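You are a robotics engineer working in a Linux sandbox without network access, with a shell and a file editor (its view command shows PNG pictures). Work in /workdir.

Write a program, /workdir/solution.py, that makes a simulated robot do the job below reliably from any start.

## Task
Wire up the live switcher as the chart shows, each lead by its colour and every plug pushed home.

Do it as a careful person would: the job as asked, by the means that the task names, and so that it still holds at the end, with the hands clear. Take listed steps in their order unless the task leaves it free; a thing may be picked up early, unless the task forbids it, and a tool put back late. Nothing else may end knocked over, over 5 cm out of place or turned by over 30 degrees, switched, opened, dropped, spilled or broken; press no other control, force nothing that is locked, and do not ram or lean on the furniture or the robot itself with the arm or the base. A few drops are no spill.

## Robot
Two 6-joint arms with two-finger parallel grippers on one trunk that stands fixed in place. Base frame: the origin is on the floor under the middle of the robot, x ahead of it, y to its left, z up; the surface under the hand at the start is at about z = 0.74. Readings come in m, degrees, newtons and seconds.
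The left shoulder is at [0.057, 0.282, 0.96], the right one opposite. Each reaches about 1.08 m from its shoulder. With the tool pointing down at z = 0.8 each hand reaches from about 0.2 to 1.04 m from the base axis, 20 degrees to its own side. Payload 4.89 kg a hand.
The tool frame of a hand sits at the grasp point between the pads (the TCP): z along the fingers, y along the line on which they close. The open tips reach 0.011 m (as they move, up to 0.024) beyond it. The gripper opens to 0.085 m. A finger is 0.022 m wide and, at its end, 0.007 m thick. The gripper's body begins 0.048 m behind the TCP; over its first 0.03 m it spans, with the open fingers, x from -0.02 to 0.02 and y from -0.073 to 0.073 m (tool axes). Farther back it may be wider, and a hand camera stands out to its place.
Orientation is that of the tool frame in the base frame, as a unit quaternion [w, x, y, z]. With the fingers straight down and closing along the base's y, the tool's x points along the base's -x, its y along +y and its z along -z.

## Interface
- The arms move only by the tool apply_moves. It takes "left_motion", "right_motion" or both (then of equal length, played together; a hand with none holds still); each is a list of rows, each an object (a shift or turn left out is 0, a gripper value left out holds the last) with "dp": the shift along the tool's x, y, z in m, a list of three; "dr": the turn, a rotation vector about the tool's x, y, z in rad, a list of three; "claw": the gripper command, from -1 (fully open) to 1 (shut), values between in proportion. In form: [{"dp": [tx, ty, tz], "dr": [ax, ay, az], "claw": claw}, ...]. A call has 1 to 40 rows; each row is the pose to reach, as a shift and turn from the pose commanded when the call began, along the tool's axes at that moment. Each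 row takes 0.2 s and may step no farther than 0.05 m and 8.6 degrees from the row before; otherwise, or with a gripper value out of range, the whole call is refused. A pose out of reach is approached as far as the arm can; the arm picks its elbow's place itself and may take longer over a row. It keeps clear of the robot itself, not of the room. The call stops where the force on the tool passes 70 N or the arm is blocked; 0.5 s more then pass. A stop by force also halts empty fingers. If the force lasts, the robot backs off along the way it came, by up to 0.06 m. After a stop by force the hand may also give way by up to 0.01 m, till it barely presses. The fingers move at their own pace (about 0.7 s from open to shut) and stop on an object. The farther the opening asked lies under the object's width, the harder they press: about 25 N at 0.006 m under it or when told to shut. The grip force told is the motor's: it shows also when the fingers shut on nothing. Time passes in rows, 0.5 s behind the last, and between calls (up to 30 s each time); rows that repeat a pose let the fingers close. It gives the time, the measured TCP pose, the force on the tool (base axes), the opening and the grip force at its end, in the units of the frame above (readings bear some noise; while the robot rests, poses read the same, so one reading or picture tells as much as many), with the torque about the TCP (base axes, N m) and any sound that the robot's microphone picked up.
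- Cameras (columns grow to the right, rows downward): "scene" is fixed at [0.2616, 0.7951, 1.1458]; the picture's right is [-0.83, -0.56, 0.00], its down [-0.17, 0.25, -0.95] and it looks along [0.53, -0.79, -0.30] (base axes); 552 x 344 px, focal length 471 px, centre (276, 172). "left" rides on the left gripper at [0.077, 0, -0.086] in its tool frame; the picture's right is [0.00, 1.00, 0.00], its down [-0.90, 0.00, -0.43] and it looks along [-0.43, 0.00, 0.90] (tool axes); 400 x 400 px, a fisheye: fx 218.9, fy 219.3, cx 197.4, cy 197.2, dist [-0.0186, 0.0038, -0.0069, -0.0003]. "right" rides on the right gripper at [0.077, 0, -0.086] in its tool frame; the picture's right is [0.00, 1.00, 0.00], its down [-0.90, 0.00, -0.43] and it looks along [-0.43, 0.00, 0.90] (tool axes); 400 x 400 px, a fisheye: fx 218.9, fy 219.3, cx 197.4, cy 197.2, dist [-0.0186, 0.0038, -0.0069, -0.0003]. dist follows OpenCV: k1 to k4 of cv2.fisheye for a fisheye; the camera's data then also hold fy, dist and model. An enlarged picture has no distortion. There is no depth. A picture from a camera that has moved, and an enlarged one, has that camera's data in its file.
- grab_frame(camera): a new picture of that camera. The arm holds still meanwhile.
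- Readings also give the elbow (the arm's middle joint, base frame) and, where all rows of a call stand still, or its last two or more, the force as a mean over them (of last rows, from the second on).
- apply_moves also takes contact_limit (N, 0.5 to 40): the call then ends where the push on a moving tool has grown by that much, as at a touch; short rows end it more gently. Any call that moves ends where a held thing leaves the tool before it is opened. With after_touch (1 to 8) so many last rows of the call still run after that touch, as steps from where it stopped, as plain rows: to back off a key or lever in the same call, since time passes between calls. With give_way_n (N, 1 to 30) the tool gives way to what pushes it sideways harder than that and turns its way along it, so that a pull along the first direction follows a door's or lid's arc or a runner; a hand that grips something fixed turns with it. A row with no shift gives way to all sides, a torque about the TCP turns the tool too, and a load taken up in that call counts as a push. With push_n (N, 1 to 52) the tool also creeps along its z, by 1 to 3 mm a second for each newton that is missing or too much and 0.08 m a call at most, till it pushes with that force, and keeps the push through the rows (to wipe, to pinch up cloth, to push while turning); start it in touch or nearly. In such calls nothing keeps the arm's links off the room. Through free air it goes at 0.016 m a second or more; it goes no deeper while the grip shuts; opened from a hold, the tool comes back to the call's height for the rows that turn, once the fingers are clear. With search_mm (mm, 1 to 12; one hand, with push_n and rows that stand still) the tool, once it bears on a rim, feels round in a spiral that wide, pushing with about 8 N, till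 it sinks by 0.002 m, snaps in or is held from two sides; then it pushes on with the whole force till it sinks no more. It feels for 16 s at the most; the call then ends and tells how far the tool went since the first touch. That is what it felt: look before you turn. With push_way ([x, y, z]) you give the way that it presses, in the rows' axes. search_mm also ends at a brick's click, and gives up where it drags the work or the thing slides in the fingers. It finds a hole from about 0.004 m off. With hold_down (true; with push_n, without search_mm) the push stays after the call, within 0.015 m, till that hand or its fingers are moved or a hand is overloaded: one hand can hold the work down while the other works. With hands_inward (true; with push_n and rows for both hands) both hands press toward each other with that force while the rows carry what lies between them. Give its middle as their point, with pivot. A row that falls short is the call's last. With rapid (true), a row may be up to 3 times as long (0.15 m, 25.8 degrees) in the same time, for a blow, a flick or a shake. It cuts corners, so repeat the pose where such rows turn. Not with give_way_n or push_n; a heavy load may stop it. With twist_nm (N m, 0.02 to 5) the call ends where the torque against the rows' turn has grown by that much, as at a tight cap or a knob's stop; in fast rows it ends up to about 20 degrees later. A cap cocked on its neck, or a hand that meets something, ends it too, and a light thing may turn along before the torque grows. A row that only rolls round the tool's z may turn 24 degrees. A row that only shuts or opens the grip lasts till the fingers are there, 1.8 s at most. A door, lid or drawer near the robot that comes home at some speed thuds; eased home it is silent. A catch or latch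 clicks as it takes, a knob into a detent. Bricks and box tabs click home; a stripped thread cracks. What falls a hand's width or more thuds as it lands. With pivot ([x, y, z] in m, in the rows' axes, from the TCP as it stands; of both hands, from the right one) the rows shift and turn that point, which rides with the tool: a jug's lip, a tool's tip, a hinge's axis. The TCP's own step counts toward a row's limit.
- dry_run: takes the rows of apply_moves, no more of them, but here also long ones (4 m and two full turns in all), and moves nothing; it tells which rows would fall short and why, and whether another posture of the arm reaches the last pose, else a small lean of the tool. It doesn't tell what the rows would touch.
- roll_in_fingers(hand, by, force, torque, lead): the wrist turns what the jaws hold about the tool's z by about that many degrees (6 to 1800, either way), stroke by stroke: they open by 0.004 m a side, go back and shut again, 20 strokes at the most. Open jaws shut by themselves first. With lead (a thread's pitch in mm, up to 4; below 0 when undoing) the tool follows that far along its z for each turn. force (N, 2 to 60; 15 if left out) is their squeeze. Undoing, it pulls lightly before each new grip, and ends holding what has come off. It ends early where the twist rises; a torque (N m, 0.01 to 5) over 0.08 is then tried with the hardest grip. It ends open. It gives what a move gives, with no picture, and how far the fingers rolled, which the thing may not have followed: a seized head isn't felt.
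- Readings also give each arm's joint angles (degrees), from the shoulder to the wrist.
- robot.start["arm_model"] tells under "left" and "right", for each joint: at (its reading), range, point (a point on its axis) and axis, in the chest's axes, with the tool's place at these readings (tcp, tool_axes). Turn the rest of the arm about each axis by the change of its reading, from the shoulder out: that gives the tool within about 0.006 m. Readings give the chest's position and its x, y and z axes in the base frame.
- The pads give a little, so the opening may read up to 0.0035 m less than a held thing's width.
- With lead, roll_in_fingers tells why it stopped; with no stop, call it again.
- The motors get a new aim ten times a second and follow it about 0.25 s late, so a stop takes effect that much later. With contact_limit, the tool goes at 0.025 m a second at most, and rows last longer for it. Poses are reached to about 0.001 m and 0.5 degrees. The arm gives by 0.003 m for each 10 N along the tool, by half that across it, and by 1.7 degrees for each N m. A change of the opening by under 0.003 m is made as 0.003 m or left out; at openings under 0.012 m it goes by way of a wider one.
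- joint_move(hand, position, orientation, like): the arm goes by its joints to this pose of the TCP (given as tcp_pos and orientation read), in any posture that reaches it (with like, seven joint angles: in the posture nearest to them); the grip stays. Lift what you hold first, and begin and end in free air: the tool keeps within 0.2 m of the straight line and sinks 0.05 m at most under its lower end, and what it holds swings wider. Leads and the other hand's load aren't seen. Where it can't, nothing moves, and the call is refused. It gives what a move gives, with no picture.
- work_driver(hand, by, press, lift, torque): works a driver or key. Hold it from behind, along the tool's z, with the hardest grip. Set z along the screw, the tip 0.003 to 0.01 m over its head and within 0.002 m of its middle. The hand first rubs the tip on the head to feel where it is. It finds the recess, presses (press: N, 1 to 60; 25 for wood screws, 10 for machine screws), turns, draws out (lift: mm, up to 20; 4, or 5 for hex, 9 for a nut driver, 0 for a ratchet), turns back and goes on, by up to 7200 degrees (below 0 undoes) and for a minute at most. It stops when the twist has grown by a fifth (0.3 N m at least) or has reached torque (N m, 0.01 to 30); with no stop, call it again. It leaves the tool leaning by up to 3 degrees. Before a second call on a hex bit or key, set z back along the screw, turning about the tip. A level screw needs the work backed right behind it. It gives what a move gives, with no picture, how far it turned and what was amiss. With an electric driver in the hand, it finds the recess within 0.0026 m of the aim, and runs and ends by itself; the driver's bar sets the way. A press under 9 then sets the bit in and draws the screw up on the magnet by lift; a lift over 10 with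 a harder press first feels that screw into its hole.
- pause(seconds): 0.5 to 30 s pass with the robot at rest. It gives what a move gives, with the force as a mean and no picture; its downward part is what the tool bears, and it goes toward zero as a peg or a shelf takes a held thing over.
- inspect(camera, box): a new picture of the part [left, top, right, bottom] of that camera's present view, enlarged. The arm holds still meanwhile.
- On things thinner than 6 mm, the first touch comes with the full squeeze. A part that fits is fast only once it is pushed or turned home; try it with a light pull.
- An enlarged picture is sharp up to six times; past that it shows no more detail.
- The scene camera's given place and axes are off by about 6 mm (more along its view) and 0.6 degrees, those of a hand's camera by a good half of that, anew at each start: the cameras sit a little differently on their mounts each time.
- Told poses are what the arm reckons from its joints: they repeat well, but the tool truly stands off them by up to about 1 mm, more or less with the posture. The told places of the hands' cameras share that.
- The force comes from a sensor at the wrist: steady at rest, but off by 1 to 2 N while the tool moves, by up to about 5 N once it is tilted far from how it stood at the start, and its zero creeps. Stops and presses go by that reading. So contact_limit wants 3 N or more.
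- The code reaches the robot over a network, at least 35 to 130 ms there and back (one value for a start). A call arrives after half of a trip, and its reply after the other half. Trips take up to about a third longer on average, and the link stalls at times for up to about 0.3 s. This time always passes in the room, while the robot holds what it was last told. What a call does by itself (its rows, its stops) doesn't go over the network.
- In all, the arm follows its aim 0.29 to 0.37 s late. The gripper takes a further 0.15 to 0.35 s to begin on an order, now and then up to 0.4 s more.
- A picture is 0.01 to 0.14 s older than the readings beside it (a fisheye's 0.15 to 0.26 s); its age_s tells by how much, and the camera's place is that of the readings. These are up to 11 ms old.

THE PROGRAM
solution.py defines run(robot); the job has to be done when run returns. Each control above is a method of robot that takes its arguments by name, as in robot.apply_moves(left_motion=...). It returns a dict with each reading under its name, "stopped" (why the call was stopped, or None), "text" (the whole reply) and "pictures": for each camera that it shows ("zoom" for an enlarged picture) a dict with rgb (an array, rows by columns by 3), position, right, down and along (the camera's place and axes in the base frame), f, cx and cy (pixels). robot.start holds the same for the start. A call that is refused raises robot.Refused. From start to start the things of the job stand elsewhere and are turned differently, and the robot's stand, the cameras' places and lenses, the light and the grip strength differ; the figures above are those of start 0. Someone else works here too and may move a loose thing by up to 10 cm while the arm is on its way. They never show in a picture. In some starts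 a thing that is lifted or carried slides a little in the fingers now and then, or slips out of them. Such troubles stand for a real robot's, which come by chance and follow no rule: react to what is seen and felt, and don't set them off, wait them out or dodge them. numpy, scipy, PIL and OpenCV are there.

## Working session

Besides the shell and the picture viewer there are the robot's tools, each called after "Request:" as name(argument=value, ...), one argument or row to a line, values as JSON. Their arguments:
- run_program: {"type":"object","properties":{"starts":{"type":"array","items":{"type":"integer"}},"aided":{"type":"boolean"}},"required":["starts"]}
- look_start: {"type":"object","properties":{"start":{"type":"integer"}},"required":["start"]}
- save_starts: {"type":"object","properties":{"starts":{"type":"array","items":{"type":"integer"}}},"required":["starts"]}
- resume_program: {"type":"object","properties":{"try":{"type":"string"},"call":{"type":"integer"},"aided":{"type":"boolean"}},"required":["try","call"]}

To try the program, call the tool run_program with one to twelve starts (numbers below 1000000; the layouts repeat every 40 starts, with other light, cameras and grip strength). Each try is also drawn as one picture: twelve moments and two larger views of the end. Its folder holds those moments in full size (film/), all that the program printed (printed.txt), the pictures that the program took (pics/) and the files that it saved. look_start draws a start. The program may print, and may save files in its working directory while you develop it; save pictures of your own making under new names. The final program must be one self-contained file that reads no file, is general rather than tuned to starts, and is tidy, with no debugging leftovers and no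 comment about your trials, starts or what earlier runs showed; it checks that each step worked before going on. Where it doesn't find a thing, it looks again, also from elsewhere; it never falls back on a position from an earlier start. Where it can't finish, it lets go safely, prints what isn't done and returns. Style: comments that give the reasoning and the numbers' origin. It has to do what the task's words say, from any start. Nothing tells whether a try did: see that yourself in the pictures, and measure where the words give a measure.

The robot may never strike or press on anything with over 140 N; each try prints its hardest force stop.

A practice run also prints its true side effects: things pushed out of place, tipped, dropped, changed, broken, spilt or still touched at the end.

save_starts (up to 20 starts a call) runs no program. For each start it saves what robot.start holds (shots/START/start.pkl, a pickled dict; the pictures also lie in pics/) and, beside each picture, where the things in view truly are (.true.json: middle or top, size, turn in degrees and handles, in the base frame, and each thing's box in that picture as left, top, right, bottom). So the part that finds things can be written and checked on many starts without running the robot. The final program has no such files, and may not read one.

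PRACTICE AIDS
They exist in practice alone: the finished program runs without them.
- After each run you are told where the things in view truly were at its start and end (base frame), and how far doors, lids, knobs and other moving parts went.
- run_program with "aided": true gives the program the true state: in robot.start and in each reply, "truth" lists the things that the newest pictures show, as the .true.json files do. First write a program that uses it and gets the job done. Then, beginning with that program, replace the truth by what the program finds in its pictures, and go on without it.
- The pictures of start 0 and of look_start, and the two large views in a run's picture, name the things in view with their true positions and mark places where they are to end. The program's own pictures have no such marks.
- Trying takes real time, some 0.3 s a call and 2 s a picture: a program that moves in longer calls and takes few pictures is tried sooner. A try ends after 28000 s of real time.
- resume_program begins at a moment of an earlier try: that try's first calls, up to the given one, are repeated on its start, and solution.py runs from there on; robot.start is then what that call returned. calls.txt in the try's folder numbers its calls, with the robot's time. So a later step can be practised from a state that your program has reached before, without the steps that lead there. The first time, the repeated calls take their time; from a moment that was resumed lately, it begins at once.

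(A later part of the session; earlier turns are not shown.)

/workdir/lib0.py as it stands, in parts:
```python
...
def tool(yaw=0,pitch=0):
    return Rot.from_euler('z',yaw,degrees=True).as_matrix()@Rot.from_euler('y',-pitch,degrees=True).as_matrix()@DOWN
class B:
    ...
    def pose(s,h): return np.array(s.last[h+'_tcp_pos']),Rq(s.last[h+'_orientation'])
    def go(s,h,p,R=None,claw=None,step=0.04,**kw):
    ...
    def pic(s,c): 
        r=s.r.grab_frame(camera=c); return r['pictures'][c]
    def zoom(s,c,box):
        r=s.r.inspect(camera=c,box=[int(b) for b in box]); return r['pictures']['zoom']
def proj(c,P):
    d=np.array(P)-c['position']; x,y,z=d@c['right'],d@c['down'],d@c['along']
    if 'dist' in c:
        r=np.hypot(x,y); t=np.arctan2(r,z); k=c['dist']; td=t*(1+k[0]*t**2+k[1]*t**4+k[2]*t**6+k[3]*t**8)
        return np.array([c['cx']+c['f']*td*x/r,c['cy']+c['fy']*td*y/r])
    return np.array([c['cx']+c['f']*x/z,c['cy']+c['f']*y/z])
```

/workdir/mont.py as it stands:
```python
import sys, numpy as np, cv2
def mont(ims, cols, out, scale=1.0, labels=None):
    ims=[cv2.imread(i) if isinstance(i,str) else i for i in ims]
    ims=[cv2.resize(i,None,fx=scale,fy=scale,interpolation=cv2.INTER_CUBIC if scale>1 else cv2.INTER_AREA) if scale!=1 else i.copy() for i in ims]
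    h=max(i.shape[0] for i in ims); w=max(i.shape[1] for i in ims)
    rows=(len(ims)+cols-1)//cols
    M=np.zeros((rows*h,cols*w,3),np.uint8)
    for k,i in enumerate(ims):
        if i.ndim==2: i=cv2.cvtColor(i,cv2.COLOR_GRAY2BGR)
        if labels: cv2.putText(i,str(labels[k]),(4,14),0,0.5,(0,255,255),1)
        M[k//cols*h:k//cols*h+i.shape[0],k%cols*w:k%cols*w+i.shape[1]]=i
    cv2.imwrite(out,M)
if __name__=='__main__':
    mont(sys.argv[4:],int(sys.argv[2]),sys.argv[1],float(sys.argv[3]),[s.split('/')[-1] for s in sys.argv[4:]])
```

View /workdir/v/a.png

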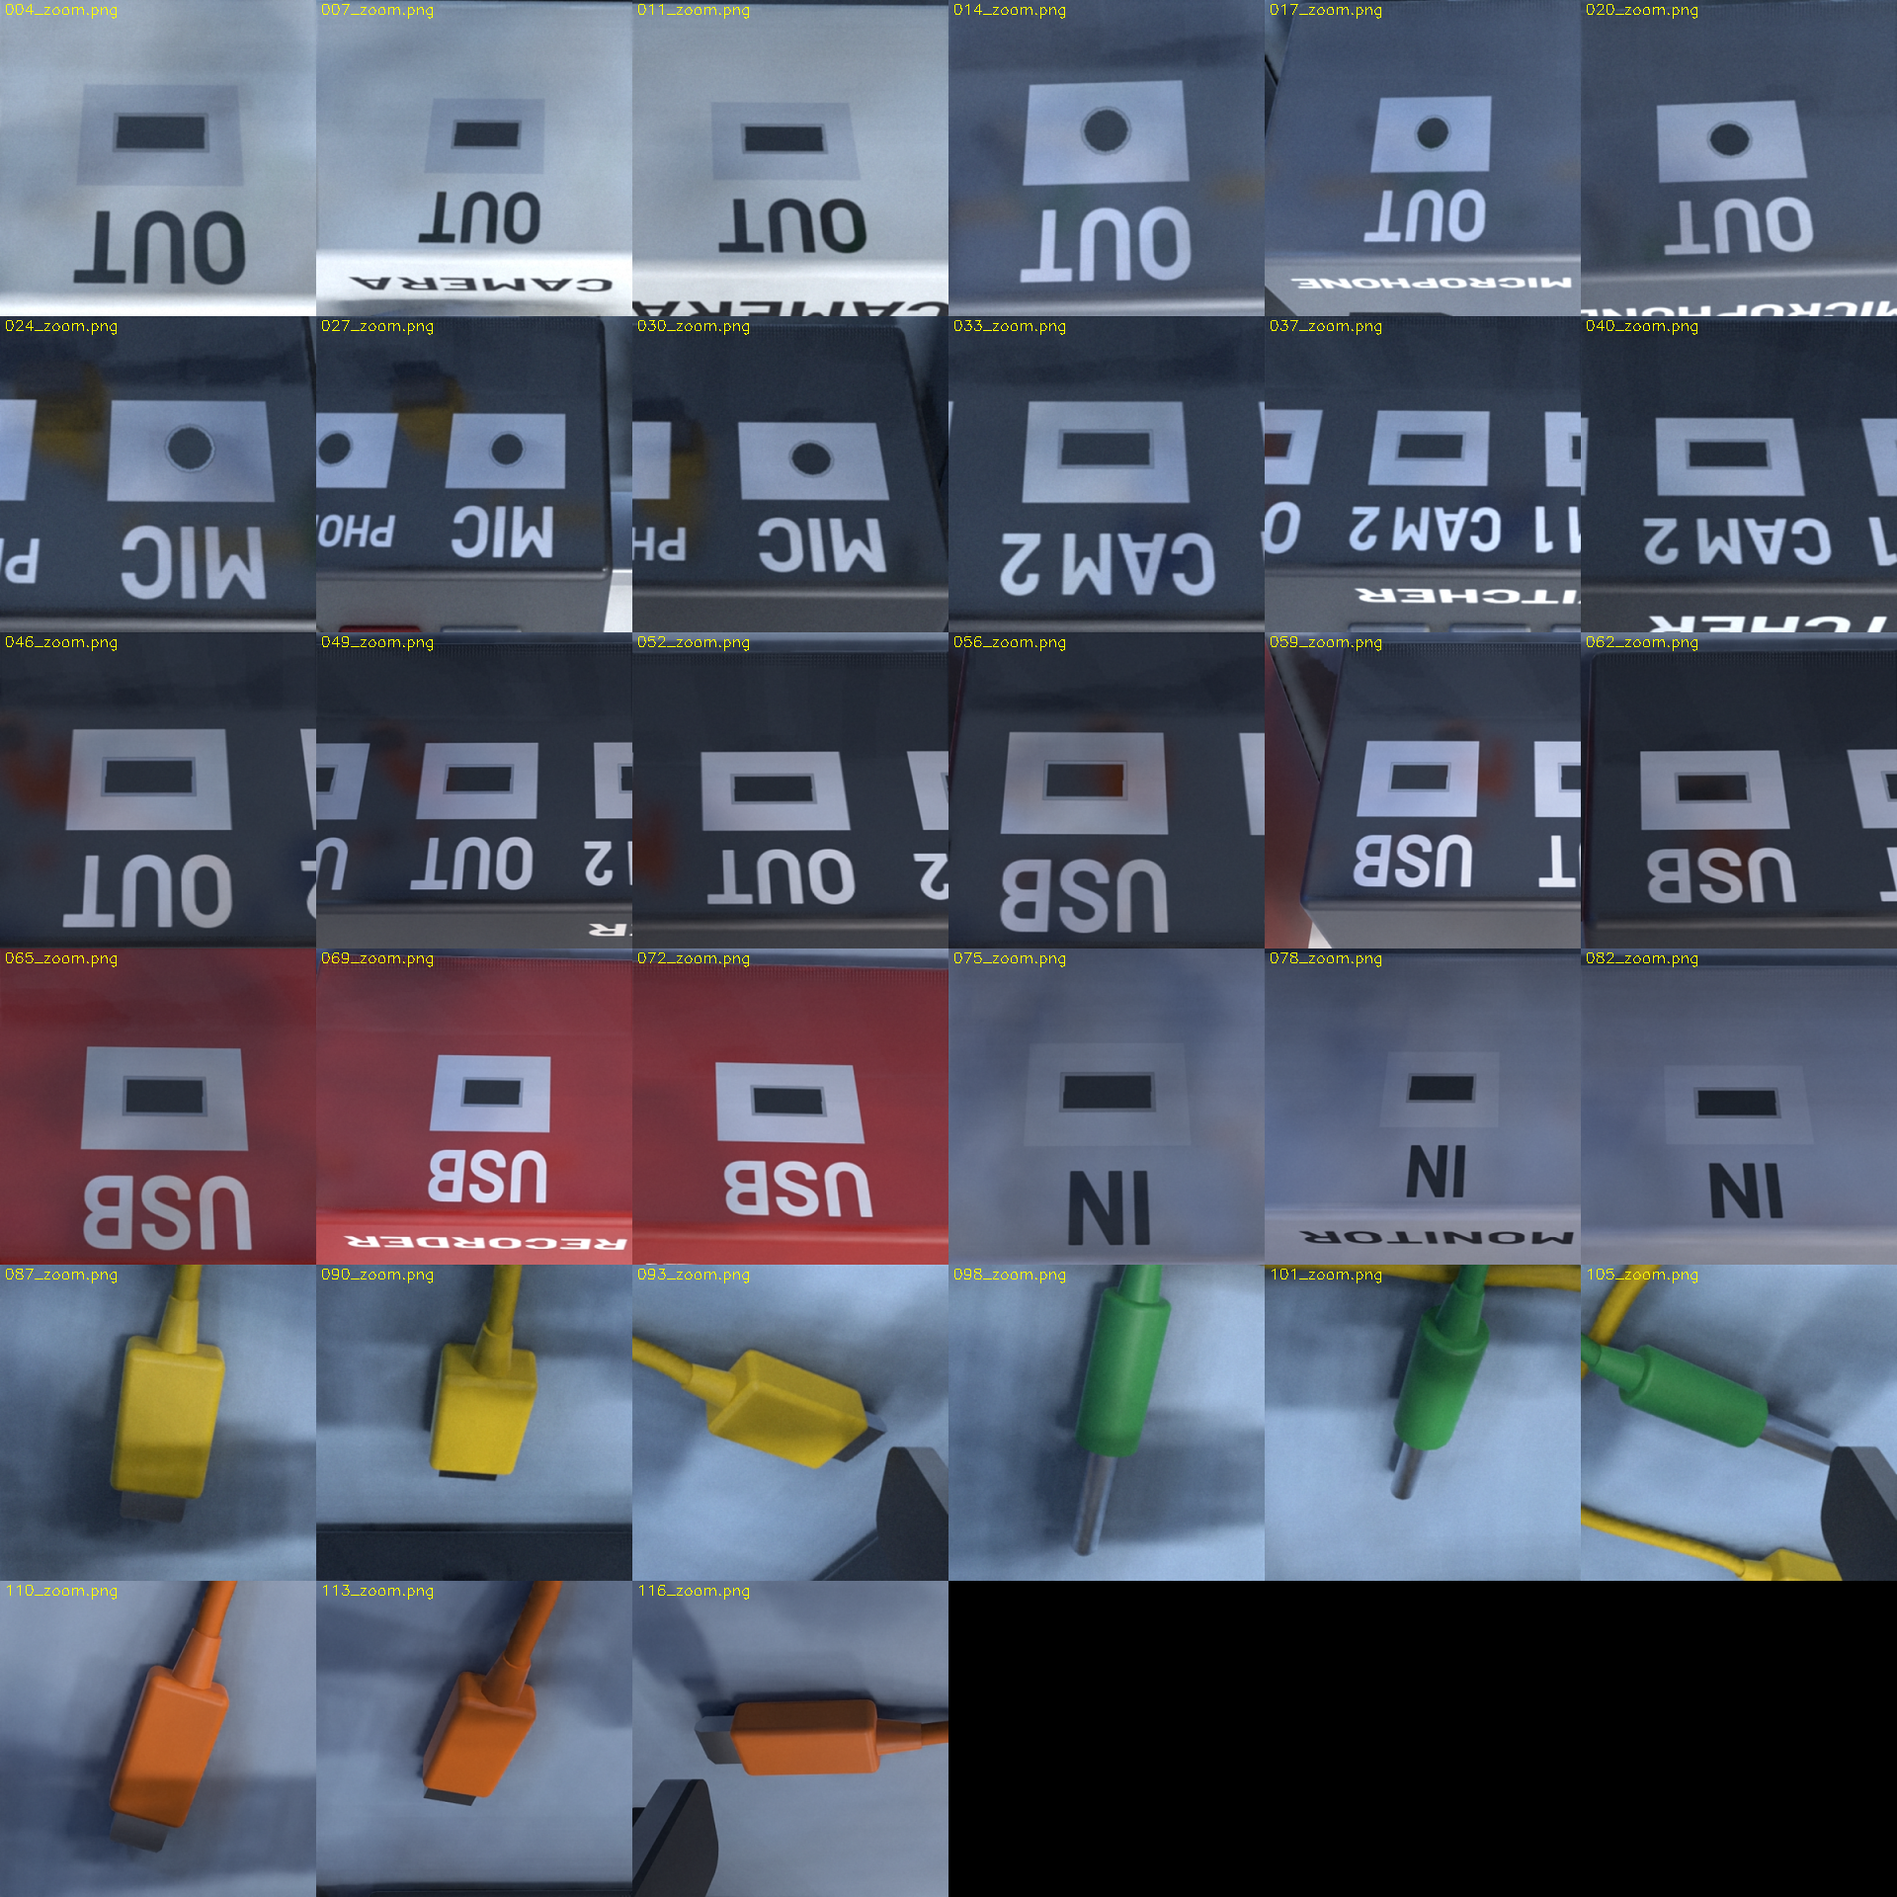

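```bash
cd /workdir; cat > g1.py <<'E'
from lib0 import *
from mont import mont
from scipy.optimize import least_squares
D=pickle.load(open('runs/004_start0/geo.pkl','rb'))
def ray(c,uv):
    return np.array(c['along'])+(uv[0]-c['cx'])/c['f']*np.array(c['right'])+(uv[1]-c['cy'])/c['f']*np.array(c['down'])
def projn(c,P):
    d=P-c['position']; z=d@c['along']
    return np.stack([c['cx']+c['f']*(d@c['right'])/z,c['cy']+c['f']*(d@c['down'])/z],-1)
seeds=[(200,168),(215,168),(190,175),(200,165),(212,168),(188,175),(240,165),(240,168),(225,180),(200,168),(210,165),(185,175),(190,183),(205,185),(178,197),(172,185),(195,183),(165,197),(208,185),(222,182),(198,192),(202,182),(222,176),(197,195)]
ims=[]
for k in range(8):
    cs=[];uv=[]
    for j in range(3):
        tag,c,_=D[3*k+j]; g=cv2.GaussianBlur(c['rgb'][...,2].astype(np.float32),(0,0),1)
        s=seeds[3*k+j]; v=g[s[1],s[0]]; hi=np.percentile(g[s[1]-45:s[1]+45,s[0]-70:s[0]+70],70)
        n,l=cv2.connectedComponents((g<v+0.3*(hi-v)).astype(np.uint8)); m=(l==l[s[1],s[0]]).astype(np.uint8)
        M=cv2.moments(m); cs.append((c,m)); uv.append((M['m10']/M['m00']+.5,M['m01']/M['m00']+.5))
    r=least_squares(lambda P:np.concatenate([projn(c,P)-u for (c,m),u in zip(cs,uv)]),[0.85,cs[0][0]['position'][1],0.78])
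    P=r.x; out=[]
    for c,m in cs:
        a=np.arange(-200,200)*1e-4
        G=P+np.stack([0*a[None]+0*a[:,None],-a[None]+0*a[:,None],-a[:,None]+0*a[None]],-1)
        q=(projn(c,G)-.5).astype(np.float32); w=cv2.remap(m*255,q,None,cv2.INTER_LINEAR)>127
        im=cv2.remap(c['rgb'],q,None,cv2.INTER_LINEAR)[...,::-1].copy()
        out.append((w.sum(1).max()/10,w.sum(0).max()/10))
        if c is cs[0][0]:
            for t in range(0,400,50): im[t,::4]=255; im[::4,t]=255
            ims.append(im)
    print(tag,P.round(4),r.fun.round(1),np.array(out).ravel())
mont(ims,4,'v/a.png')
ims=[]
for tag,c,_ in D[24:]:
    i=len(ims)//3; P=np.array([(0.792,0.056,0.746),(0.723,0.132,0.747),(0.772,-0.116,0.745)][i]); yaw=np.radians([-7,-11,-18][i]); P[2]+=[.006,0,.005][i]
    if len(ims)%3==2:P[2]-=[.006,0,.005][i]
    a=np.arange(-300,300)*1.6e-4/1.2; ex=np.array([np.cos(yaw),np.sin(yaw),0]); ey=np.array([-ex[1],ex[0],0])
    G=P-a[:,None,None]*ex-a[None,:,None]*ey
    im=cv2.remap(c['rgb'],(projn(c,G)-.5).astype(np.float32),None,cv2.INTER_LINEAR)[...,::-1].copy()
    for t in range(0,600,75): im[t,::4]=255; im[::4,t]=255
    ims.append(im)
mont([ims[0],ims[3],ims[6],ims[2],ims[5],ims[8]],3,'v/b.png')
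E
python3 g1.py
```

```text
cam [0.8505 0.3152 0.7773] [-0.2  1.3  0.7 -0.9 -0.4 -0.7] [15.3  5.7 15.3  5.8 15.2  5.6]
mic [0.8305 0.1675 0.776 ] [ 0.2  1.3  0.3 -1.1 -0.4 -0.5] [7.9 7.6 7.5 7.4 7.7 7.3]
MIC [0.851  0.0851 0.7771] [-0.3  1.9  1.1 -1.4 -0.6 -1. ] [7.5 7.4 7.6 7.1 7.5 7.2]
CAM2 [ 0.8506 -0.0407  0.7772] [-1.8 -1.5  0.7  1.2  1.5  0.7] [15.3  5.7 15.3  5.6 15.2  5.6]
OUT [ 0.8545 -0.0821  0.7784] [-1.   2.3  0.3 -3.1  0.9 -0.1] [15.4  5.8 15.5  5.8 15.5  5.8]
USB [ 0.8548 -0.124   0.7781] [-0.2  0.7  0.2 -0.8  0.  -0.2] [13.6  5.8 13.6  5.8 13.5  5.6]
rec [ 0.8446 -0.2191  0.7779] [ 1.7 -1.5 -3.2 -0.2  0.7  1.8] [13.6  5.9 13.6  5.8 13.6  5.8]
mon [ 0.8566 -0.3693  0.7769] [ 4.8  0.2 -2.3  0.5 -3.5 -0.7] [15.8  5.9 15.6  5.7 15.6  5.8]
```

View /workdir/v/a.png

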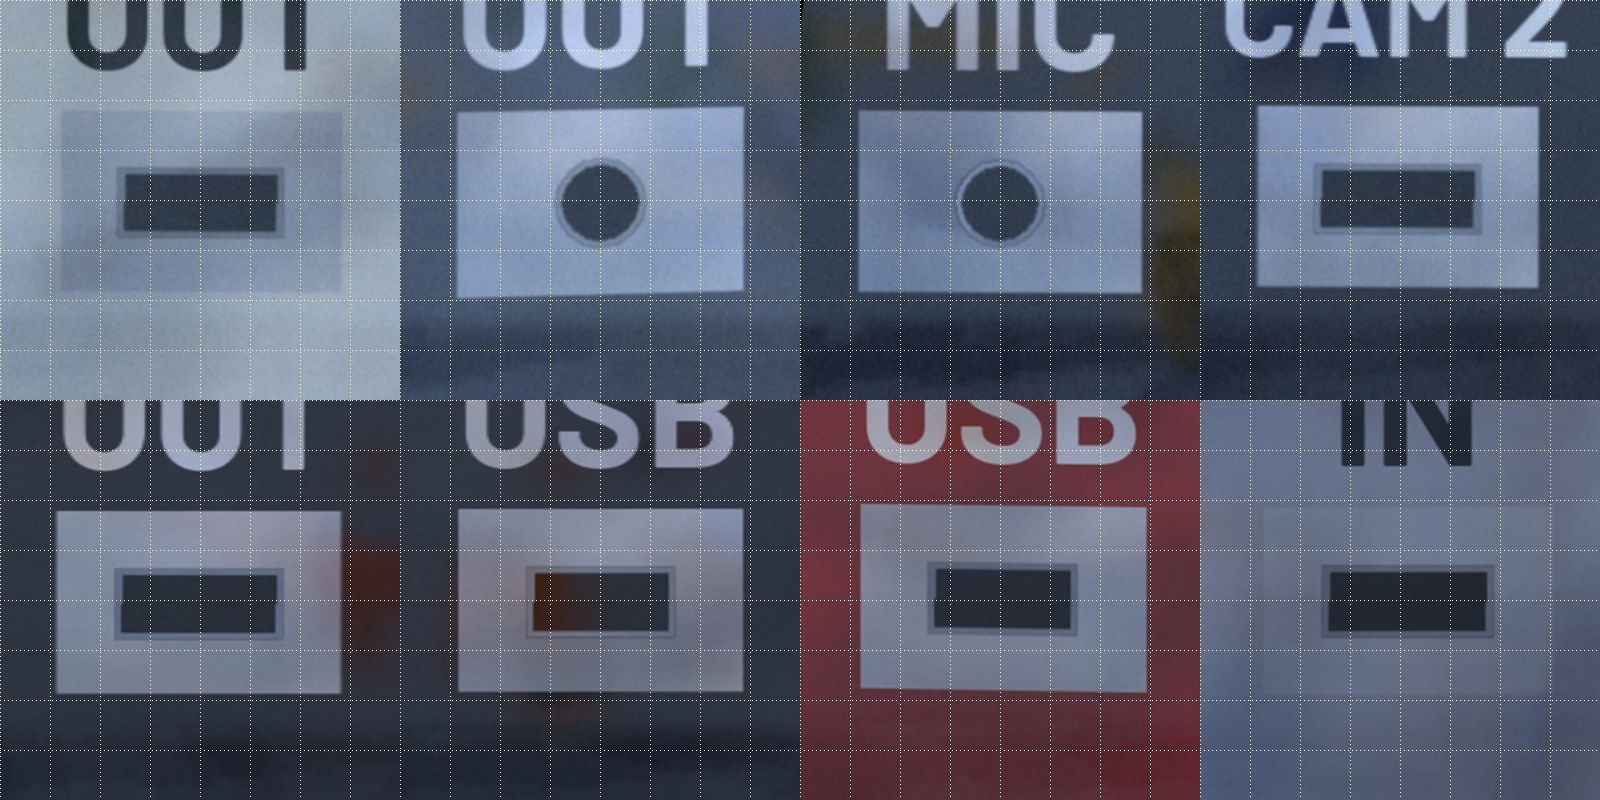

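View /workdir/v/b.png

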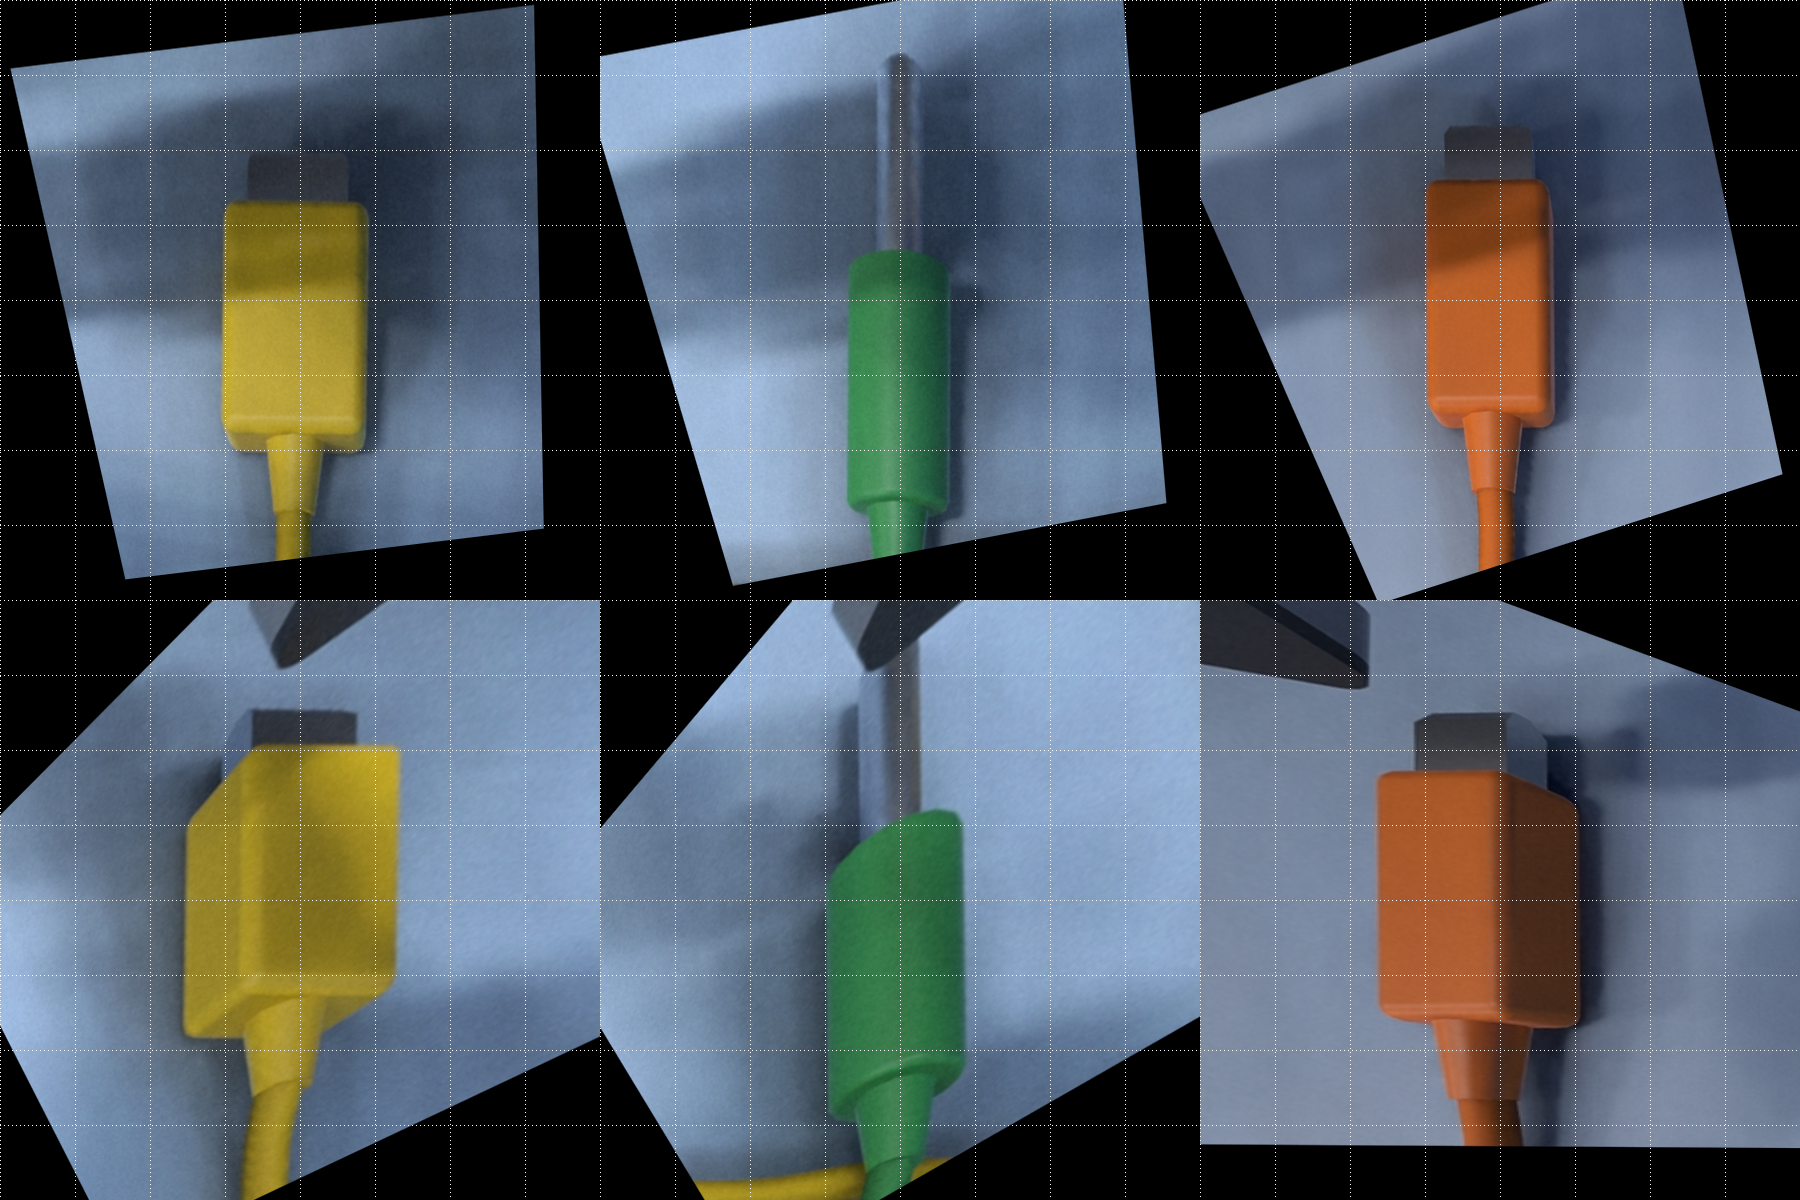

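```bash
cd /workdir; cat lib0.py > solution.py; cat >> solution.py <<'E'
def run(robot):
    b=B(robot); out=[]; h='left'
    def Z(h,P,w,tag):
        c=b.pic(h); u,v=proj(c,P); z=b.zoom(h,[max(0,u-w),max(0,v-w),min(400,u+w),min(400,v+w)])
        out.append((tag,z,b.pose(h)))
    def say(t):
        r=b.last; print(t,r['t'],r['stopped'],r[h+'_tcp_pos'],r[h+'_orientation'],r[h+'_wrist_force'],r[h+'_torque'],r[h+'_finger_gap'],r[h+'_grip_force'],[l for l in r['text'].split('\n') if not l.startswith(('left','right','chest','t:'))])
    def claw(g): return 1-2*g/0.085
    for pit in (0,20):
        b.go(h,[0.72,0.03,0.80],tool(0,pit),claw=claw(0.02)); say('above')
        b.go(h,[0.72,0.03,0.75],tool(0,pit),contact_limit=4,step=0.005); say('touch')
    b.go(h,[0.72,0.03,0.82],tool(0,20),claw=claw(0.04))
    R=tool(-7,20); ax=np.array([np.cos(np.radians(-7)),np.sin(np.radians(-7)),0])
    G=np.array([0.792,0.056,0.746])-0.001*ax
    T=G-R[:,2]*0.0225; 
    b.go(h,T+[0,0,0.04],R); say('pre')
    b.go(h,T,R,step=0.01); say('down'); Z(h,G,50,'down')
    b.go(h,T,R,claw=1); say('shut'); Z(h,G,50,'shut')
    b.go(h,T+[0,0,0.04],R); say('up'); Z(h,G+[0,0,0.04],50,'up')
    S=np.array([0.85,-0.041,0.775]); R=tool(0,20)
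    T=S-[0.0265,0,0]-R[:,2]*0.0225
    b.go(h,T-[0.03,0,0],R); say('front'); Z(h,S-[0.04,0,0],50,'front')
    b.go(h,T-[0.005,0,0],R); say('front'); Z(h,S-[0.02,0,0],50,'front')
    b.go(h,T+[0.012,0,0],R,step=0.002,contact_limit=5); say('touch'); Z(h,S-[0.02,0,0],50,'touch')
    b.last=robot.apply_moves(left_motion=[{}]*10,push_n=25,push_way=list(R.T@[1,0,0]),search_mm=3); say('push'); Z(h,S-[0.02,0,0],50,'push')
    b.go(h,b.pose(h)[0],claw=claw(0.03)); say('open'); Z(h,S-[0.02,0,0],50,'push')
    b.go(h,b.pose(h)[0]+[-0.01,0,0.05]); say('up');Z(h,S-[0.02,0,0],50,'push')
    b.go(h,[0.6,0.3,0.95]); print(robot.grab_frame(camera='scene')['truth'])
    pickle.dump(out,open('geo.pkl','wb'))
E
```

```text
(no output)
```

Request:
run_program(
  starts=[0],
  aided=true,
)

```text
start 0: the program ran to its end; ended at 34 s after 35 calls; force stops 0; side effects: none; picture: runs/005_start0/film.png
truly, at the start (base frame, m): yellow lead middle [0.72, 0.262, 0.743]; yellow plug middle [0.843, 0.443, 0.746], turned -97.0 degrees; yellow plug middle [0.792, 0.056, 0.746], turned -97.0 degrees; green lead middle [0.66, 0.249, 0.744]; green plug middle [0.749, 0.338, 0.747], turned -101.0 degrees; green plug middle [0.723, 0.132, 0.747], turned -101.0 degrees; blue lead middle [0.65, -0.238, 0.743]; blue plug middle [0.694, -0.024, 0.746], turned -74.0 degrees; blue plug middle [0.799, -0.399, 0.746], turned -75.0 degrees; orange lead middle [0.679, -0.197, 0.743]; orange plug middle [0.772, -0.116, 0.745], turned -108.0 degrees; orange plug middle [0.712, -0.318, 0.745], turned -108.0 degrees; desk microphone middle [0.897, 0.172, 0.872], turned -86.0 degrees; remote camera middle [0.92, 0.315, 0.817], turned -90.0 degrees; recorder middle [0.909, -0.223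, 0.775], turned -92.0 degrees; monitor middle [0.919, -0.37, 0.842], turned -90.0 degrees
truly, at the end (base frame, m): yellow lead middle [0.744, 0.167, 0.748]; yellow plug middle [0.825, 0.404, 0.746], turned -63.0 degrees; yellow plug middle [0.834, -0.041, 0.78], turned -91.0 degrees; green lead middle [0.689, 0.147, 0.744]; green plug middle [0.763, 0.257, 0.747], turned -86.0 degrees; green plug middle [0.766, 0.039, 0.747], turned -92.0 degrees; blue lead middle [0.65, -0.238, 0.743]; blue plug middle [0.694, -0.024, 0.746], turned -74.0 degrees; blue plug middle [0.799, -0.399, 0.746], turned -75.0 degrees; orange lead middle [0.679, -0.197, 0.743]; orange plug middle [0.772, -0.116, 0.745], turned -108.0 degrees; orange plug middle [0.712, -0.318, 0.745], turned -108.0 degrees; remote camera middle [0.92, 0.315, 0.817], turned -90.0 degrees; desk microphone middle [0.897, 0.172, 0.872], turned -86.0 degrees; recorder middle [0.909, -0.223, 0.775], turned -92.0 degrees; monitor middle [0.919, -0.37, 0.842], turned -90.0 degrees
-0.001, 0.989, 0.004] [0.2, -0.4, -1.1] [0.06, -0.03, 0.02] 0.03 0.0 []
[{'name': 'yellow lead', 'centre': [0.744, 0.167, 0.748], 'corners': [[0.738, -0.023, 0.76], [0.81, -0.041, 0.78], [0.804, 0.393, 0.746], [0.739, 0.361, 0.743]], 'top_z': 0.78}, {'name': 'yellow plug', 'centre': [0.825, 0.404, 0.746], 'size': [0.02, 0.012, 0.051], 'yaw': -63.0, 'tilt': 90, 'foot_top_z': [0.74, 0.752]}, {'name': 'yellow plug', 'centre': [0.834, -0.041, 0.78], 'size': [0.02, 0.012, 0.051], 'yaw': -91.0, 'tilt': 90, 'foot_top_z': [0.774, 0.786]}, {'name': 'green lead', 'centre': [0.689, 0.147, 0.744], 'corners': [[0.688, 0.054, 0.746], [0.732, 0.04, 0.75], [0.729, 0.254, 0.748], [0.69, 0.244, 0.743]], 'top_z': 0.75}, {'name': 'green plug', 'centre':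 [0.763, 0.257, 0.747], 'size': [0.014, 0.014, 0.072], 'yaw': -86.0, 'tilt': 89, 'foot_top_z': [0.739, 0.755]}, {'name': 'green plug', 'centre': [0.766, 0.039, 0.747], 'size': [0.014, 0.014, 0.072], 'yaw': -92.0, 'tilt': 86, 'foot_top_z': [0.737, 0.758]}, {'name': 'blue lead', 'centre': [0.65, -0.238, 0.743], 'corners': [[0.698, -0.412, 0.743], [0.777, -0.405, 0.746], [0.671, -0.03, 0.746], [0.602, -0.06, 0.743]], 'top_z': 0.746}, {'name': 'blue plug', 'centre': [0.694, -0.024, 0.746], 'size': [0.02, 0.012, 0.051], 'yaw': -74.0, 'tilt': 90, 'foot_top_z': [0.74, 0.752]}, {'name': 'blue plug', 'centre': [0.799, -0.399, 0.746], 'size': [0.02, 0.012, 0.051], 'yaw': -75.0, 'tilt': 90, 'foot_top_z': [0.74, 0.752]}, {'name': 'orange lead', 'centre': [0.679, -0.197, 0.743], 'corners': [[0.69, -0.311, 0.745], [0.749, -0.109, 0.745], [0.703, -0.109, 0.743], [0.654, -0.29, 0.743]], 'top_z': 0.745}, {'name': 'orange plug', 'centre': [0.772, -0.116, 0.745], 'size': [0.017, 0.01, 0.051], 'yaw': -108.0, 'tilt': 90, 'foot_top_z': [0.74, 0.75]}, {'name': 'orange plug', 'centre': [0.712, -0.318, 0.745], 'size': [0.017, 0.01, 0.051], 'yaw': -108.0, 'tilt': 90, 'foot_top_z': [0.74, 0.75]}, {'name': 'remote camera', 'centre': [0.92, 0.315, 0.817], 'size': [0.13, 0.139, 0.154], 'yaw': -90.0, 'tilt': 0, 'foot_top_z': [0.74, 0.894]}, {'name': 'desk microphone', 'centre': [0.897, 0.172, 0.872], 'size': [0.085, 0.139, 0.265], 'yaw': -86.0, 'tilt': 0, 'foot_top_z': [0.74, 1.005]}, {'name': 'recorder', 'centre': [0.909, -0.223, 0.775], 'size': [0.1, 0.139, 0.071], 'yaw': -92.0, 'tilt': 0, 'foot_top_z': [0.74, 0.811]}, {'name': 'monitor', 'centre': [0.919, -0.37, 0.842], 'size': [0.176, 0.139, 0.205], 'yaw': -90.0, 'tilt': 0, 'foot_top_z': [0.74, 0.945]}]
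```

```bash
cd /workdir; d=$(ls -d runs/* | tail -1); cut -c1-500 $d/printed.txt; python3 mont.py v/a.png 5 0.9 $d/pics/*zoom.png $(ls $d/pics/*left.png | tail -1)
```

```text
above 2.5 None [0.7195, 0.03, 0.7998] [-0.002, 0.0, 1.0, -0.001] [0.2, -0.2, 0.1] [0.03, 0.03, 0.02] 0.0199 0.0 []
touch 5.0 stopped in row 10 (left hand): the force on the tool changed by as much as was asked; the commanded pose now lies on the row's line, as far along as the tool got [0.7207, 0.0303, 0.7642] [0.003, 0.0, 1.0, 0.001] [-0.2, -0.2, 1.4] [0.02, 0.0, 0.0] 0.0199 0.0 ["stopped in row 10 (left hand): the force on the tool changed by as much as was asked; the commanded pose now lies on the row's line, as far along as the tool got"]
above 6.3 None [0.7195, 0.0304, 0.7997] [0.173, 0.001, 0.985, 0.001] [0.2, -0.6, -0.8] [0.08, -0.02, 0.02] 0.0199 0.1 []
touch 8.7 stopped in row 9 (left hand): the force on the tool changed by as much as was asked; the commanded pose now lies on the row's line, as far along as the tool got [0.72, 0.0299, 0.7662] [0.175, 0.0, 0.985, -0.002] [0.2, -0.4, 1.1] [0.09, 0.0, 0.04] 0.0199 0.1 ["stopped in row 9 (left hand): the force on the tool changed by as much as was asked; the commanded pose now lies on the row's line, as far along as the tool got"]
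pre 11.2 None [0.7824, 0.0566, 0.8066] [0.173, 0.061, 0.983, -0.011] [-0.4, -0.3, -0.4] [0.04, -0.1, 0.05] 0.04 0.0 []
down 12.8 None [0.7835, 0.0571, 0.7673] [0.174, 0.061, 0.983, -0.011] [-0.1, -0.8, -0.2] [0.11, -0.04, 0.06] 0.04 0.1 []
shut 14.5 None [0.7834, 0.0571, 0.7671] [0.174, 0.061, 0.983, -0.011] [0.0, -0.6, -0.3] [0.08, -0.05, 0.05] 0.0199 24.2 []
up 15.7 None [0.7836, 0.057, 0.8071] [0.17, 0.061, 0.983, -0.011] [-0.2, -0.2, -1.5] [0.05, -0.11, -0.02] 0.0199 24.7 []
front 17.2 None [0.7863, -0.0408, 0.7959] [0.175, -0.001, 0.984, 0.004] [-0.1, 0.1, -1.3] [0.01, -0.07, -0.03] 0.0199 24.9 []
front 18.2 None [0.8109, -0.0411, 0.7965] [0.175, -0.002, 0.985, -0.003] [0.0, -0.2, -0.9] [0.05, -0.04, 0.01] 0.0199 24.8 []
touch 19.9 stopped in row 5 (left hand): the force on the tool changed by as much as was asked; the commanded pose now lies on the row's line, as far along as the tool got [0.8156, -0.0414, 0.7959] [0.175, -0.002, 0.985, -0.003] [-0.8, -0.4, -0.8] [0.08, -0.1, 0.01] 0.0199 24.6 ["stopped in row 5 (left hand): the force on the tool changed by as much as was asked; the commanded pose now lies on the row's line, as far along as the tool got"]
push 28.5 stopped in row 10 (left hand): it sank and bears again, or is held from two sides; the commanded pose is now the measured one [0.8264, -0.0424, 0.8022] [0.144, -0.001, 0.99, 0.004] [-2.6, 0.8, -0.6] [0.03, -0.06, 0.02] 0.0199 25.0 ['the left tool went since the first touch: [0.0107, -0.0009, 0.0062]', 'heard: snap', 'stopped in row 10 (left hand): it sank and bears again, or is held from two sides; the commanded pose is now the measured one']
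open 29.8 None [0.8264, -0.0427, 0.8014] [0.145, -0.001, 0.989, 0.004] [-0.1, -0.2, -0.2] [0.02, -0.02, 0.01] 0.03 0.0 []
up 31.0 None [0.8173, -0.0428, 0.8514] [0.145, -0.001, 0.989, 0.004] [0.2, -0.4, -1.1] [0.06, -0.03, 0.02] 0.03 0.0 []
[{'name': 'yellow lead', 'centre': [0.744, 0.167, 0.748], 'corners': [[0.738, -0.023, 0.76], [0.81, -0.041, 0.78], [0.804, 0.393, 0.746], [0.739, 0.361, 0.743]], 'top_z': 0.78}, {'name': 'yellow plug', 'centre': [0.825, 0.404, 0.746], 'size': [0.02, 0.012, 0.051], 'yaw': -63.0, 'tilt': 90, 'foot_top_z': [0.74, 0.752]}, {'name': 'yellow plug', 'centre': [0.834, -0.041, 0.78], 'size': [0.02, 0.012, 0.051], 'yaw': -91.0, 'tilt': 90, 'foot_top_z': [0.774, 0.786]}, {'name': 'green lead', 'centre': [0
```

View /workdir/v/a.png

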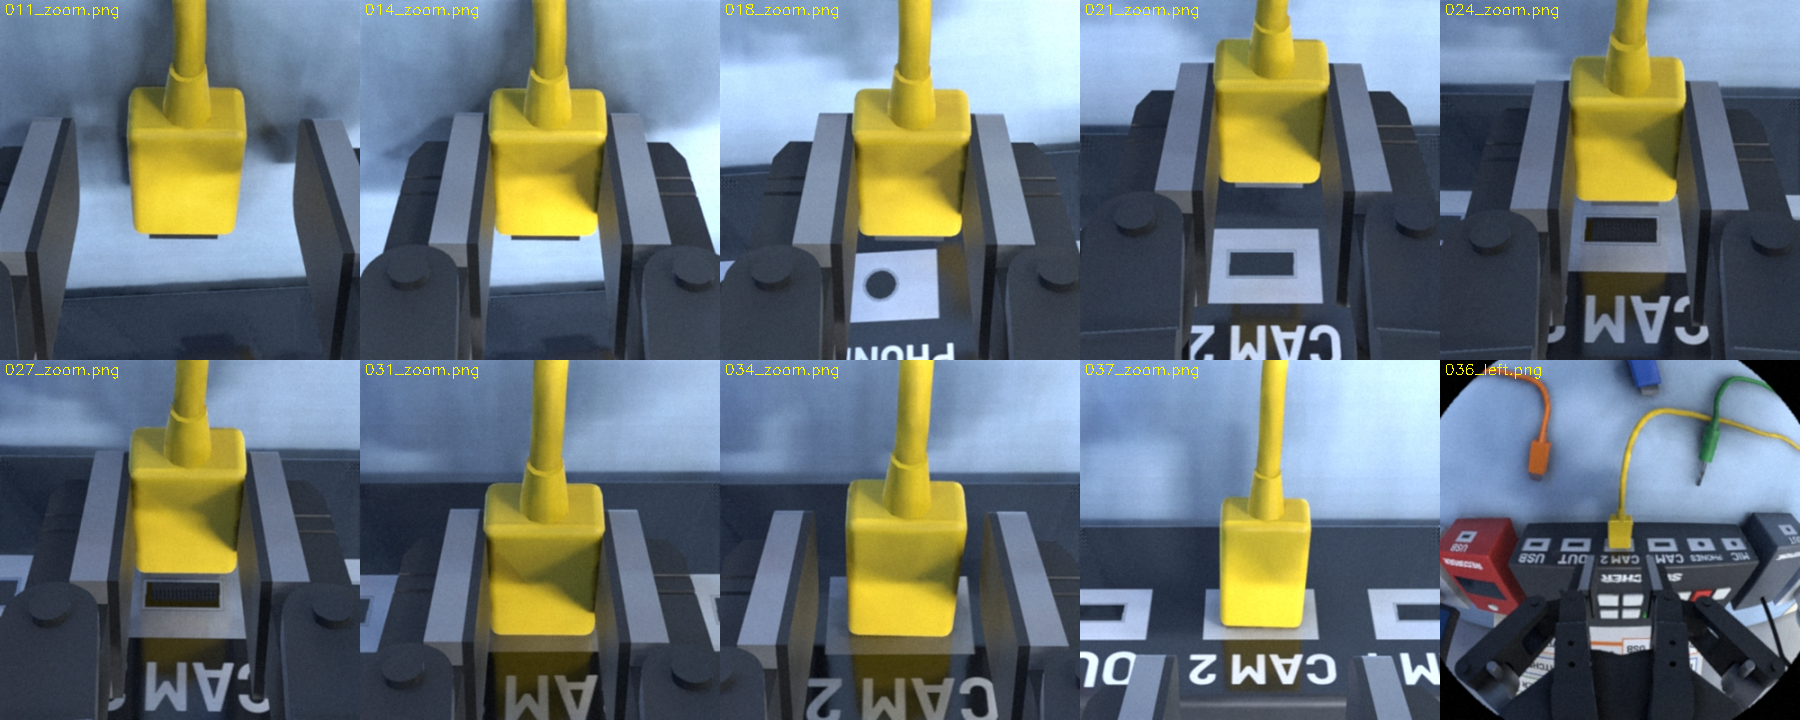

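```bash
cd /workdir; cat lib0.py > solution.py; cat >> solution.py <<'E'
def run(robot):
    b=B(robot); out=[]
    def Z(h,P,w,tag):
        c=b.pic(h); u,v=proj(c,P); z=b.zoom(h,[max(0,u-w),max(0,v-w),min(400,u+w),min(400,v+w)])
        out.append((tag,z,b.pose(h)))
    def say(t):
        r=b.last; print(t,r['t'],r[h+'_tcp_pos'],r[h+'_orientation'],r[h+'_wrist_force'],r[h+'_torque'],r[h+'_finger_gap'],r[h+'_grip_force'],[l for l in r['text'].split('\n') if not l.startswith(('left','right','chest','t:'))])
    def claw(g): return 1-2*g/0.085
    def truth(n):
        for c in (h,'scene'):
            for t in robot.grab_frame(camera=c)['truth']:
                if any(k in t['name'] for k in n) and 'yaw' in t: print('    ',c,t['name'],t['centre'],t['yaw'],t['tilt'])
    def job(C,yaw,off,tip,S,syaw,names,search):
        R=tool(yaw,15); ax=np.array([np.cos(np.radians(yaw)),np.sin(np.radians(yaw)),0])
        G=np.array(C)+off*ax
        T=G-R[:,2]*0.0215
        b.go(h,T+[0,0,0.04],R,claw=claw(0.032)); say('pre')
        b.go(h,T,R,step=0.01); say('down'); Z(h,G,50,'down')
        b.go(h,T,R,claw=1); say('shut'); Z(h,G,50,'shut')
        b.go(h,T+[0,0,0.04],R); say('up')
        S=np.array(S); R=tool(syaw,15); ax=np.array([np.cos(np.radians(syaw)),np.sin(np.radians(syaw)),0])
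        T=S-tip*ax-R[:,2]*0.0215
        b.go(h,T-0.03*ax,R); say('front'); Z(h,S-0.04*ax,50,'front')
        b.go(h,T-0.004*ax,R); say('front'); Z(h,S-0.02*ax,50,'front')
        b.go(h,T+0.03*ax,R,step=0.001,contact_limit=3); say('touch'); Z(h,S-0.02*ax,50,'touch'); truth(names)
        for k in range(3):
            kw={'search_mm':3} if search else {}
            b.last=robot.apply_moves(**{h+'_motion':[{}]*10},push_n=25,push_way=list(R.T@ax),**kw); say('push'); Z(h,S-[0.02,0,0],50,'push'); truth(names)
            if 'snap' in b.last['text']: break
        b.go(h,b.pose(h)[0],claw=claw(0.03)); say('open')
        b.go(h,b.pose(h)[0]+[-0.01,0,0.06]); say('up');Z(h,S-[0.02,0,0],50,'push'); truth(names)
    h='left'
    a=np.radians(4); job([0.749,0.338,0.747],-11,-0.010,0.046,[0.897-0.0693*np.cos(a),0.172-0.0693*np.sin(a),0.78],4,['micro','green'],False)
    b.go(h,[0.6,0.3,0.95])
    h='right'
    a=np.radians(-2); job([0.712,-0.318,0.745],-18,-0.001,0.0265,[0.909-0.0693*np.cos(a),-0.223-0.0693*np.sin(a),0.78],-2,['recor','orange'],False)
    pickle.dump(out,open('geo.pkl','wb'))
E
sed -i 's/T+0.03\*ax,R,step=0.001/T+0.03*ax,R,step=0.001/' solution.py
```

```text
(no output)
```

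Request:
run_program(
  starts=[0],
  aided=true,
)

```text
start 0: the program ran to its end; ended at 41 s after 66 calls; force stops 0; side effects: none; picture: runs/006_start0/film.png
truly, at the start (base frame, m): yellow lead middle [0.72, 0.262, 0.743]; yellow plug middle [0.843, 0.443, 0.746], turned -97.0 degrees; yellow plug middle [0.792, 0.056, 0.746], turned -97.0 degrees; green lead middle [0.66, 0.249, 0.744]; green plug middle [0.749, 0.338, 0.747], turned -101.0 degrees; green plug middle [0.723, 0.132, 0.747], turned -101.0 degrees; blue lead middle [0.65, -0.238, 0.743]; blue plug middle [0.694, -0.024, 0.746], turned -74.0 degrees; blue plug middle [0.799, -0.399, 0.746], turned -75.0 degrees; orange lead middle [0.679, -0.197, 0.743]; orange plug middle [0.772, -0.116, 0.745], turned -108.0 degrees; orange plug middle [0.712, -0.318, 0.745], turned -108.0 degrees; desk microphone middle [0.897, 0.172, 0.872], turned -86.0 degrees; remote camera middle [0.92, 0.315, 0.817], turned -90.0 degrees; recorder middle [0.909, -0.223, 0.775], turned -92.0 degrees; monitor middle [0.919, -0.37, 0.842], turned -90.0 degrees
truly, at the end (base frame, m): yellow lead middle [0.723, 0.255, 0.743]; yellow plug middle [0.843, 0.442, 0.746], turned -94.0 degrees; yellow plug middle [0.8, 0.048, 0.746], turned -96.0 degrees; green lead middle [0.723, 0.091, 0.756]; green plug middle [0.834, 0.168, 0.78], turned -86.0 degrees; green plug middle [0.751, 0.081, 0.747], turned -13.0 degrees; blue lead middle [0.65, -0.238, 0.743]; blue plug middle [0.694, -0.024, 0.746], turned -74.0 degrees; blue plug middle [0.799, -0.399, 0.746], turned -75.0 degrees; orange lead middle [0.754, -0.121, 0.757]; orange plug middle [0.813, -0.031, 0.745], turned -102.0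 degrees; orange plug middle [0.832, -0.221, 0.78], turned -92.0 degrees; recorder middle [0.918, -0.223, 0.775], turned -92.0 degrees; monitor middle [0.919, -0.37, 0.842], turned -90.0 degrees; switcher middle [0.919, -0.02, 0.78], turned -90.0 degrees; wiring chart middle [1.133, -0.084, 0.873], turned -94.0 degrees
.173, 0.872] -86.0 0
     scene green plug [0.834, 0.168, 0.78] -86.0 90
     scene green plug [0.751, 0.081, 0.747] -13.0 88
     scene desk microphone [0.909, 0.173, 0.872] -86.0 0
pre 25.5 [0.7058, -0.3162, 0.8056] [0.128, 0.154, 0.979, -0.019] [0.5, -0.7, 0.0] [0.08, 0.05, 0.04] 0.0316 0.0 []
down 27.1 [0.7058, -0.3159, 0.7658] [0.13, 0.156, 0.979, -0.021] [-0.3, 0.2, -0.1] [-0.06, -0.07, 0.01] 0.0316 0.0 []
shut 28.8 [0.7057, -0.3161, 0.7666] [0.13, 0.156, 0.979, -0.021] [-0.5, -0.3, 2.3] [-0.04, -0.11, 0.0] 0.0171 24.7 []
up 29.8 [0.7057, -0.3162, 0.805] [0.13, 0.156, 0.979, -0.021] [-0.3, 0.7, -0.1] [-0.11, -0.03, -0.06] 0.0171 24.8 []
front 31.6 [0.7777, -0.2174, 0.8003] [0.128, 0.016, 0.992, 0.0] [-0.6, 0.0, -0.4] [-0.03, -0.09, 0.01] 0.0171 25.0 []
front 32.6 [0.8032, -0.22, 0.8004] [0.131, 0.015, 0.991, -0.005] [-0.7, -0.2, -0.3] [-0.01, -0.13, 0.0] 0.0171 24.6 []
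touch 34.6 [0.8077, -0.2198, 0.8015] [0.132, 0.015, 0.991, -0.005] [-0.5, 0.4, 1.2] [-0.07, -0.12, 0.0] 0.0171 25.0 ["stopped in row 7 (right hand): the force on the tool changed by as much as was asked; the commanded pose now lies on the row's line, as far along as the tool got"]
     right orange plug [0.812, -0.037, 0.745] -107.0 90
     right orange plug [0.814, -0.221, 0.78] -92.0 90
     right recorder [0.909, -0.223, 0.775] -92.0 0
     scene orange plug [0.812, -0.037, 0.745] -107.0 90
     scene orange plug [0.814, -0.221, 0.78] -92.0 90
     scene recorder [0.909, -0.223, 0.775] -92.0 0
push 37.7 [0.8259, -0.2201, 0.8011] [0.126, 0.015, 0.992, -0.005] [-9.4, 0.1, 0.7] [-0.08, 0.08, -0.03] 0.0168 25.1 ['heard: snap']
     right orange plug [0.813, -0.031, 0.745] -102.0 90
     right orange plug [0.832, -0.221, 0.78] -92.0 91
     right recorder [0.918, -0.223, 0.775] -92.0 0
     scene orange plug [0.813, -0.031, 0.745] -102.0 90
     scene orange plug [0.832, -0.221, 0.78] -92.0 91
     scene recorder [0.918, -0.223, 0.775] -92.0 0
open 39.7 [0.8259, -0.2201, 0.8012] [0.126, 0.015, 0.992, -0.005] [-1.0, 0.4, -0.3] [-0.08, -0.15, -0.02] 0.03 0.1 []
up 40.9 [0.818, -0.2205, 0.8603] [0.129, 0.016, 0.991, -0.003] [0.0, 0.4, -0.4] [-0.09, -0.03, -0.02] 0.03 0.0 []
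     right orange plug [0.813, -0.031, 0.745] -102.0 90
     right orange plug [0.832, -0.221, 0.78] -92.0 91
     right recorder [0.918, -0.223, 0.775] -92.0 0
     scene orange plug [0.813, -0.031, 0.745] -102.0 90
     scene orange plug [0.832, -0.221, 0.78] -92.0 91
     scene recorder [0.918, -0.223, 0.775] -92.0 0
```

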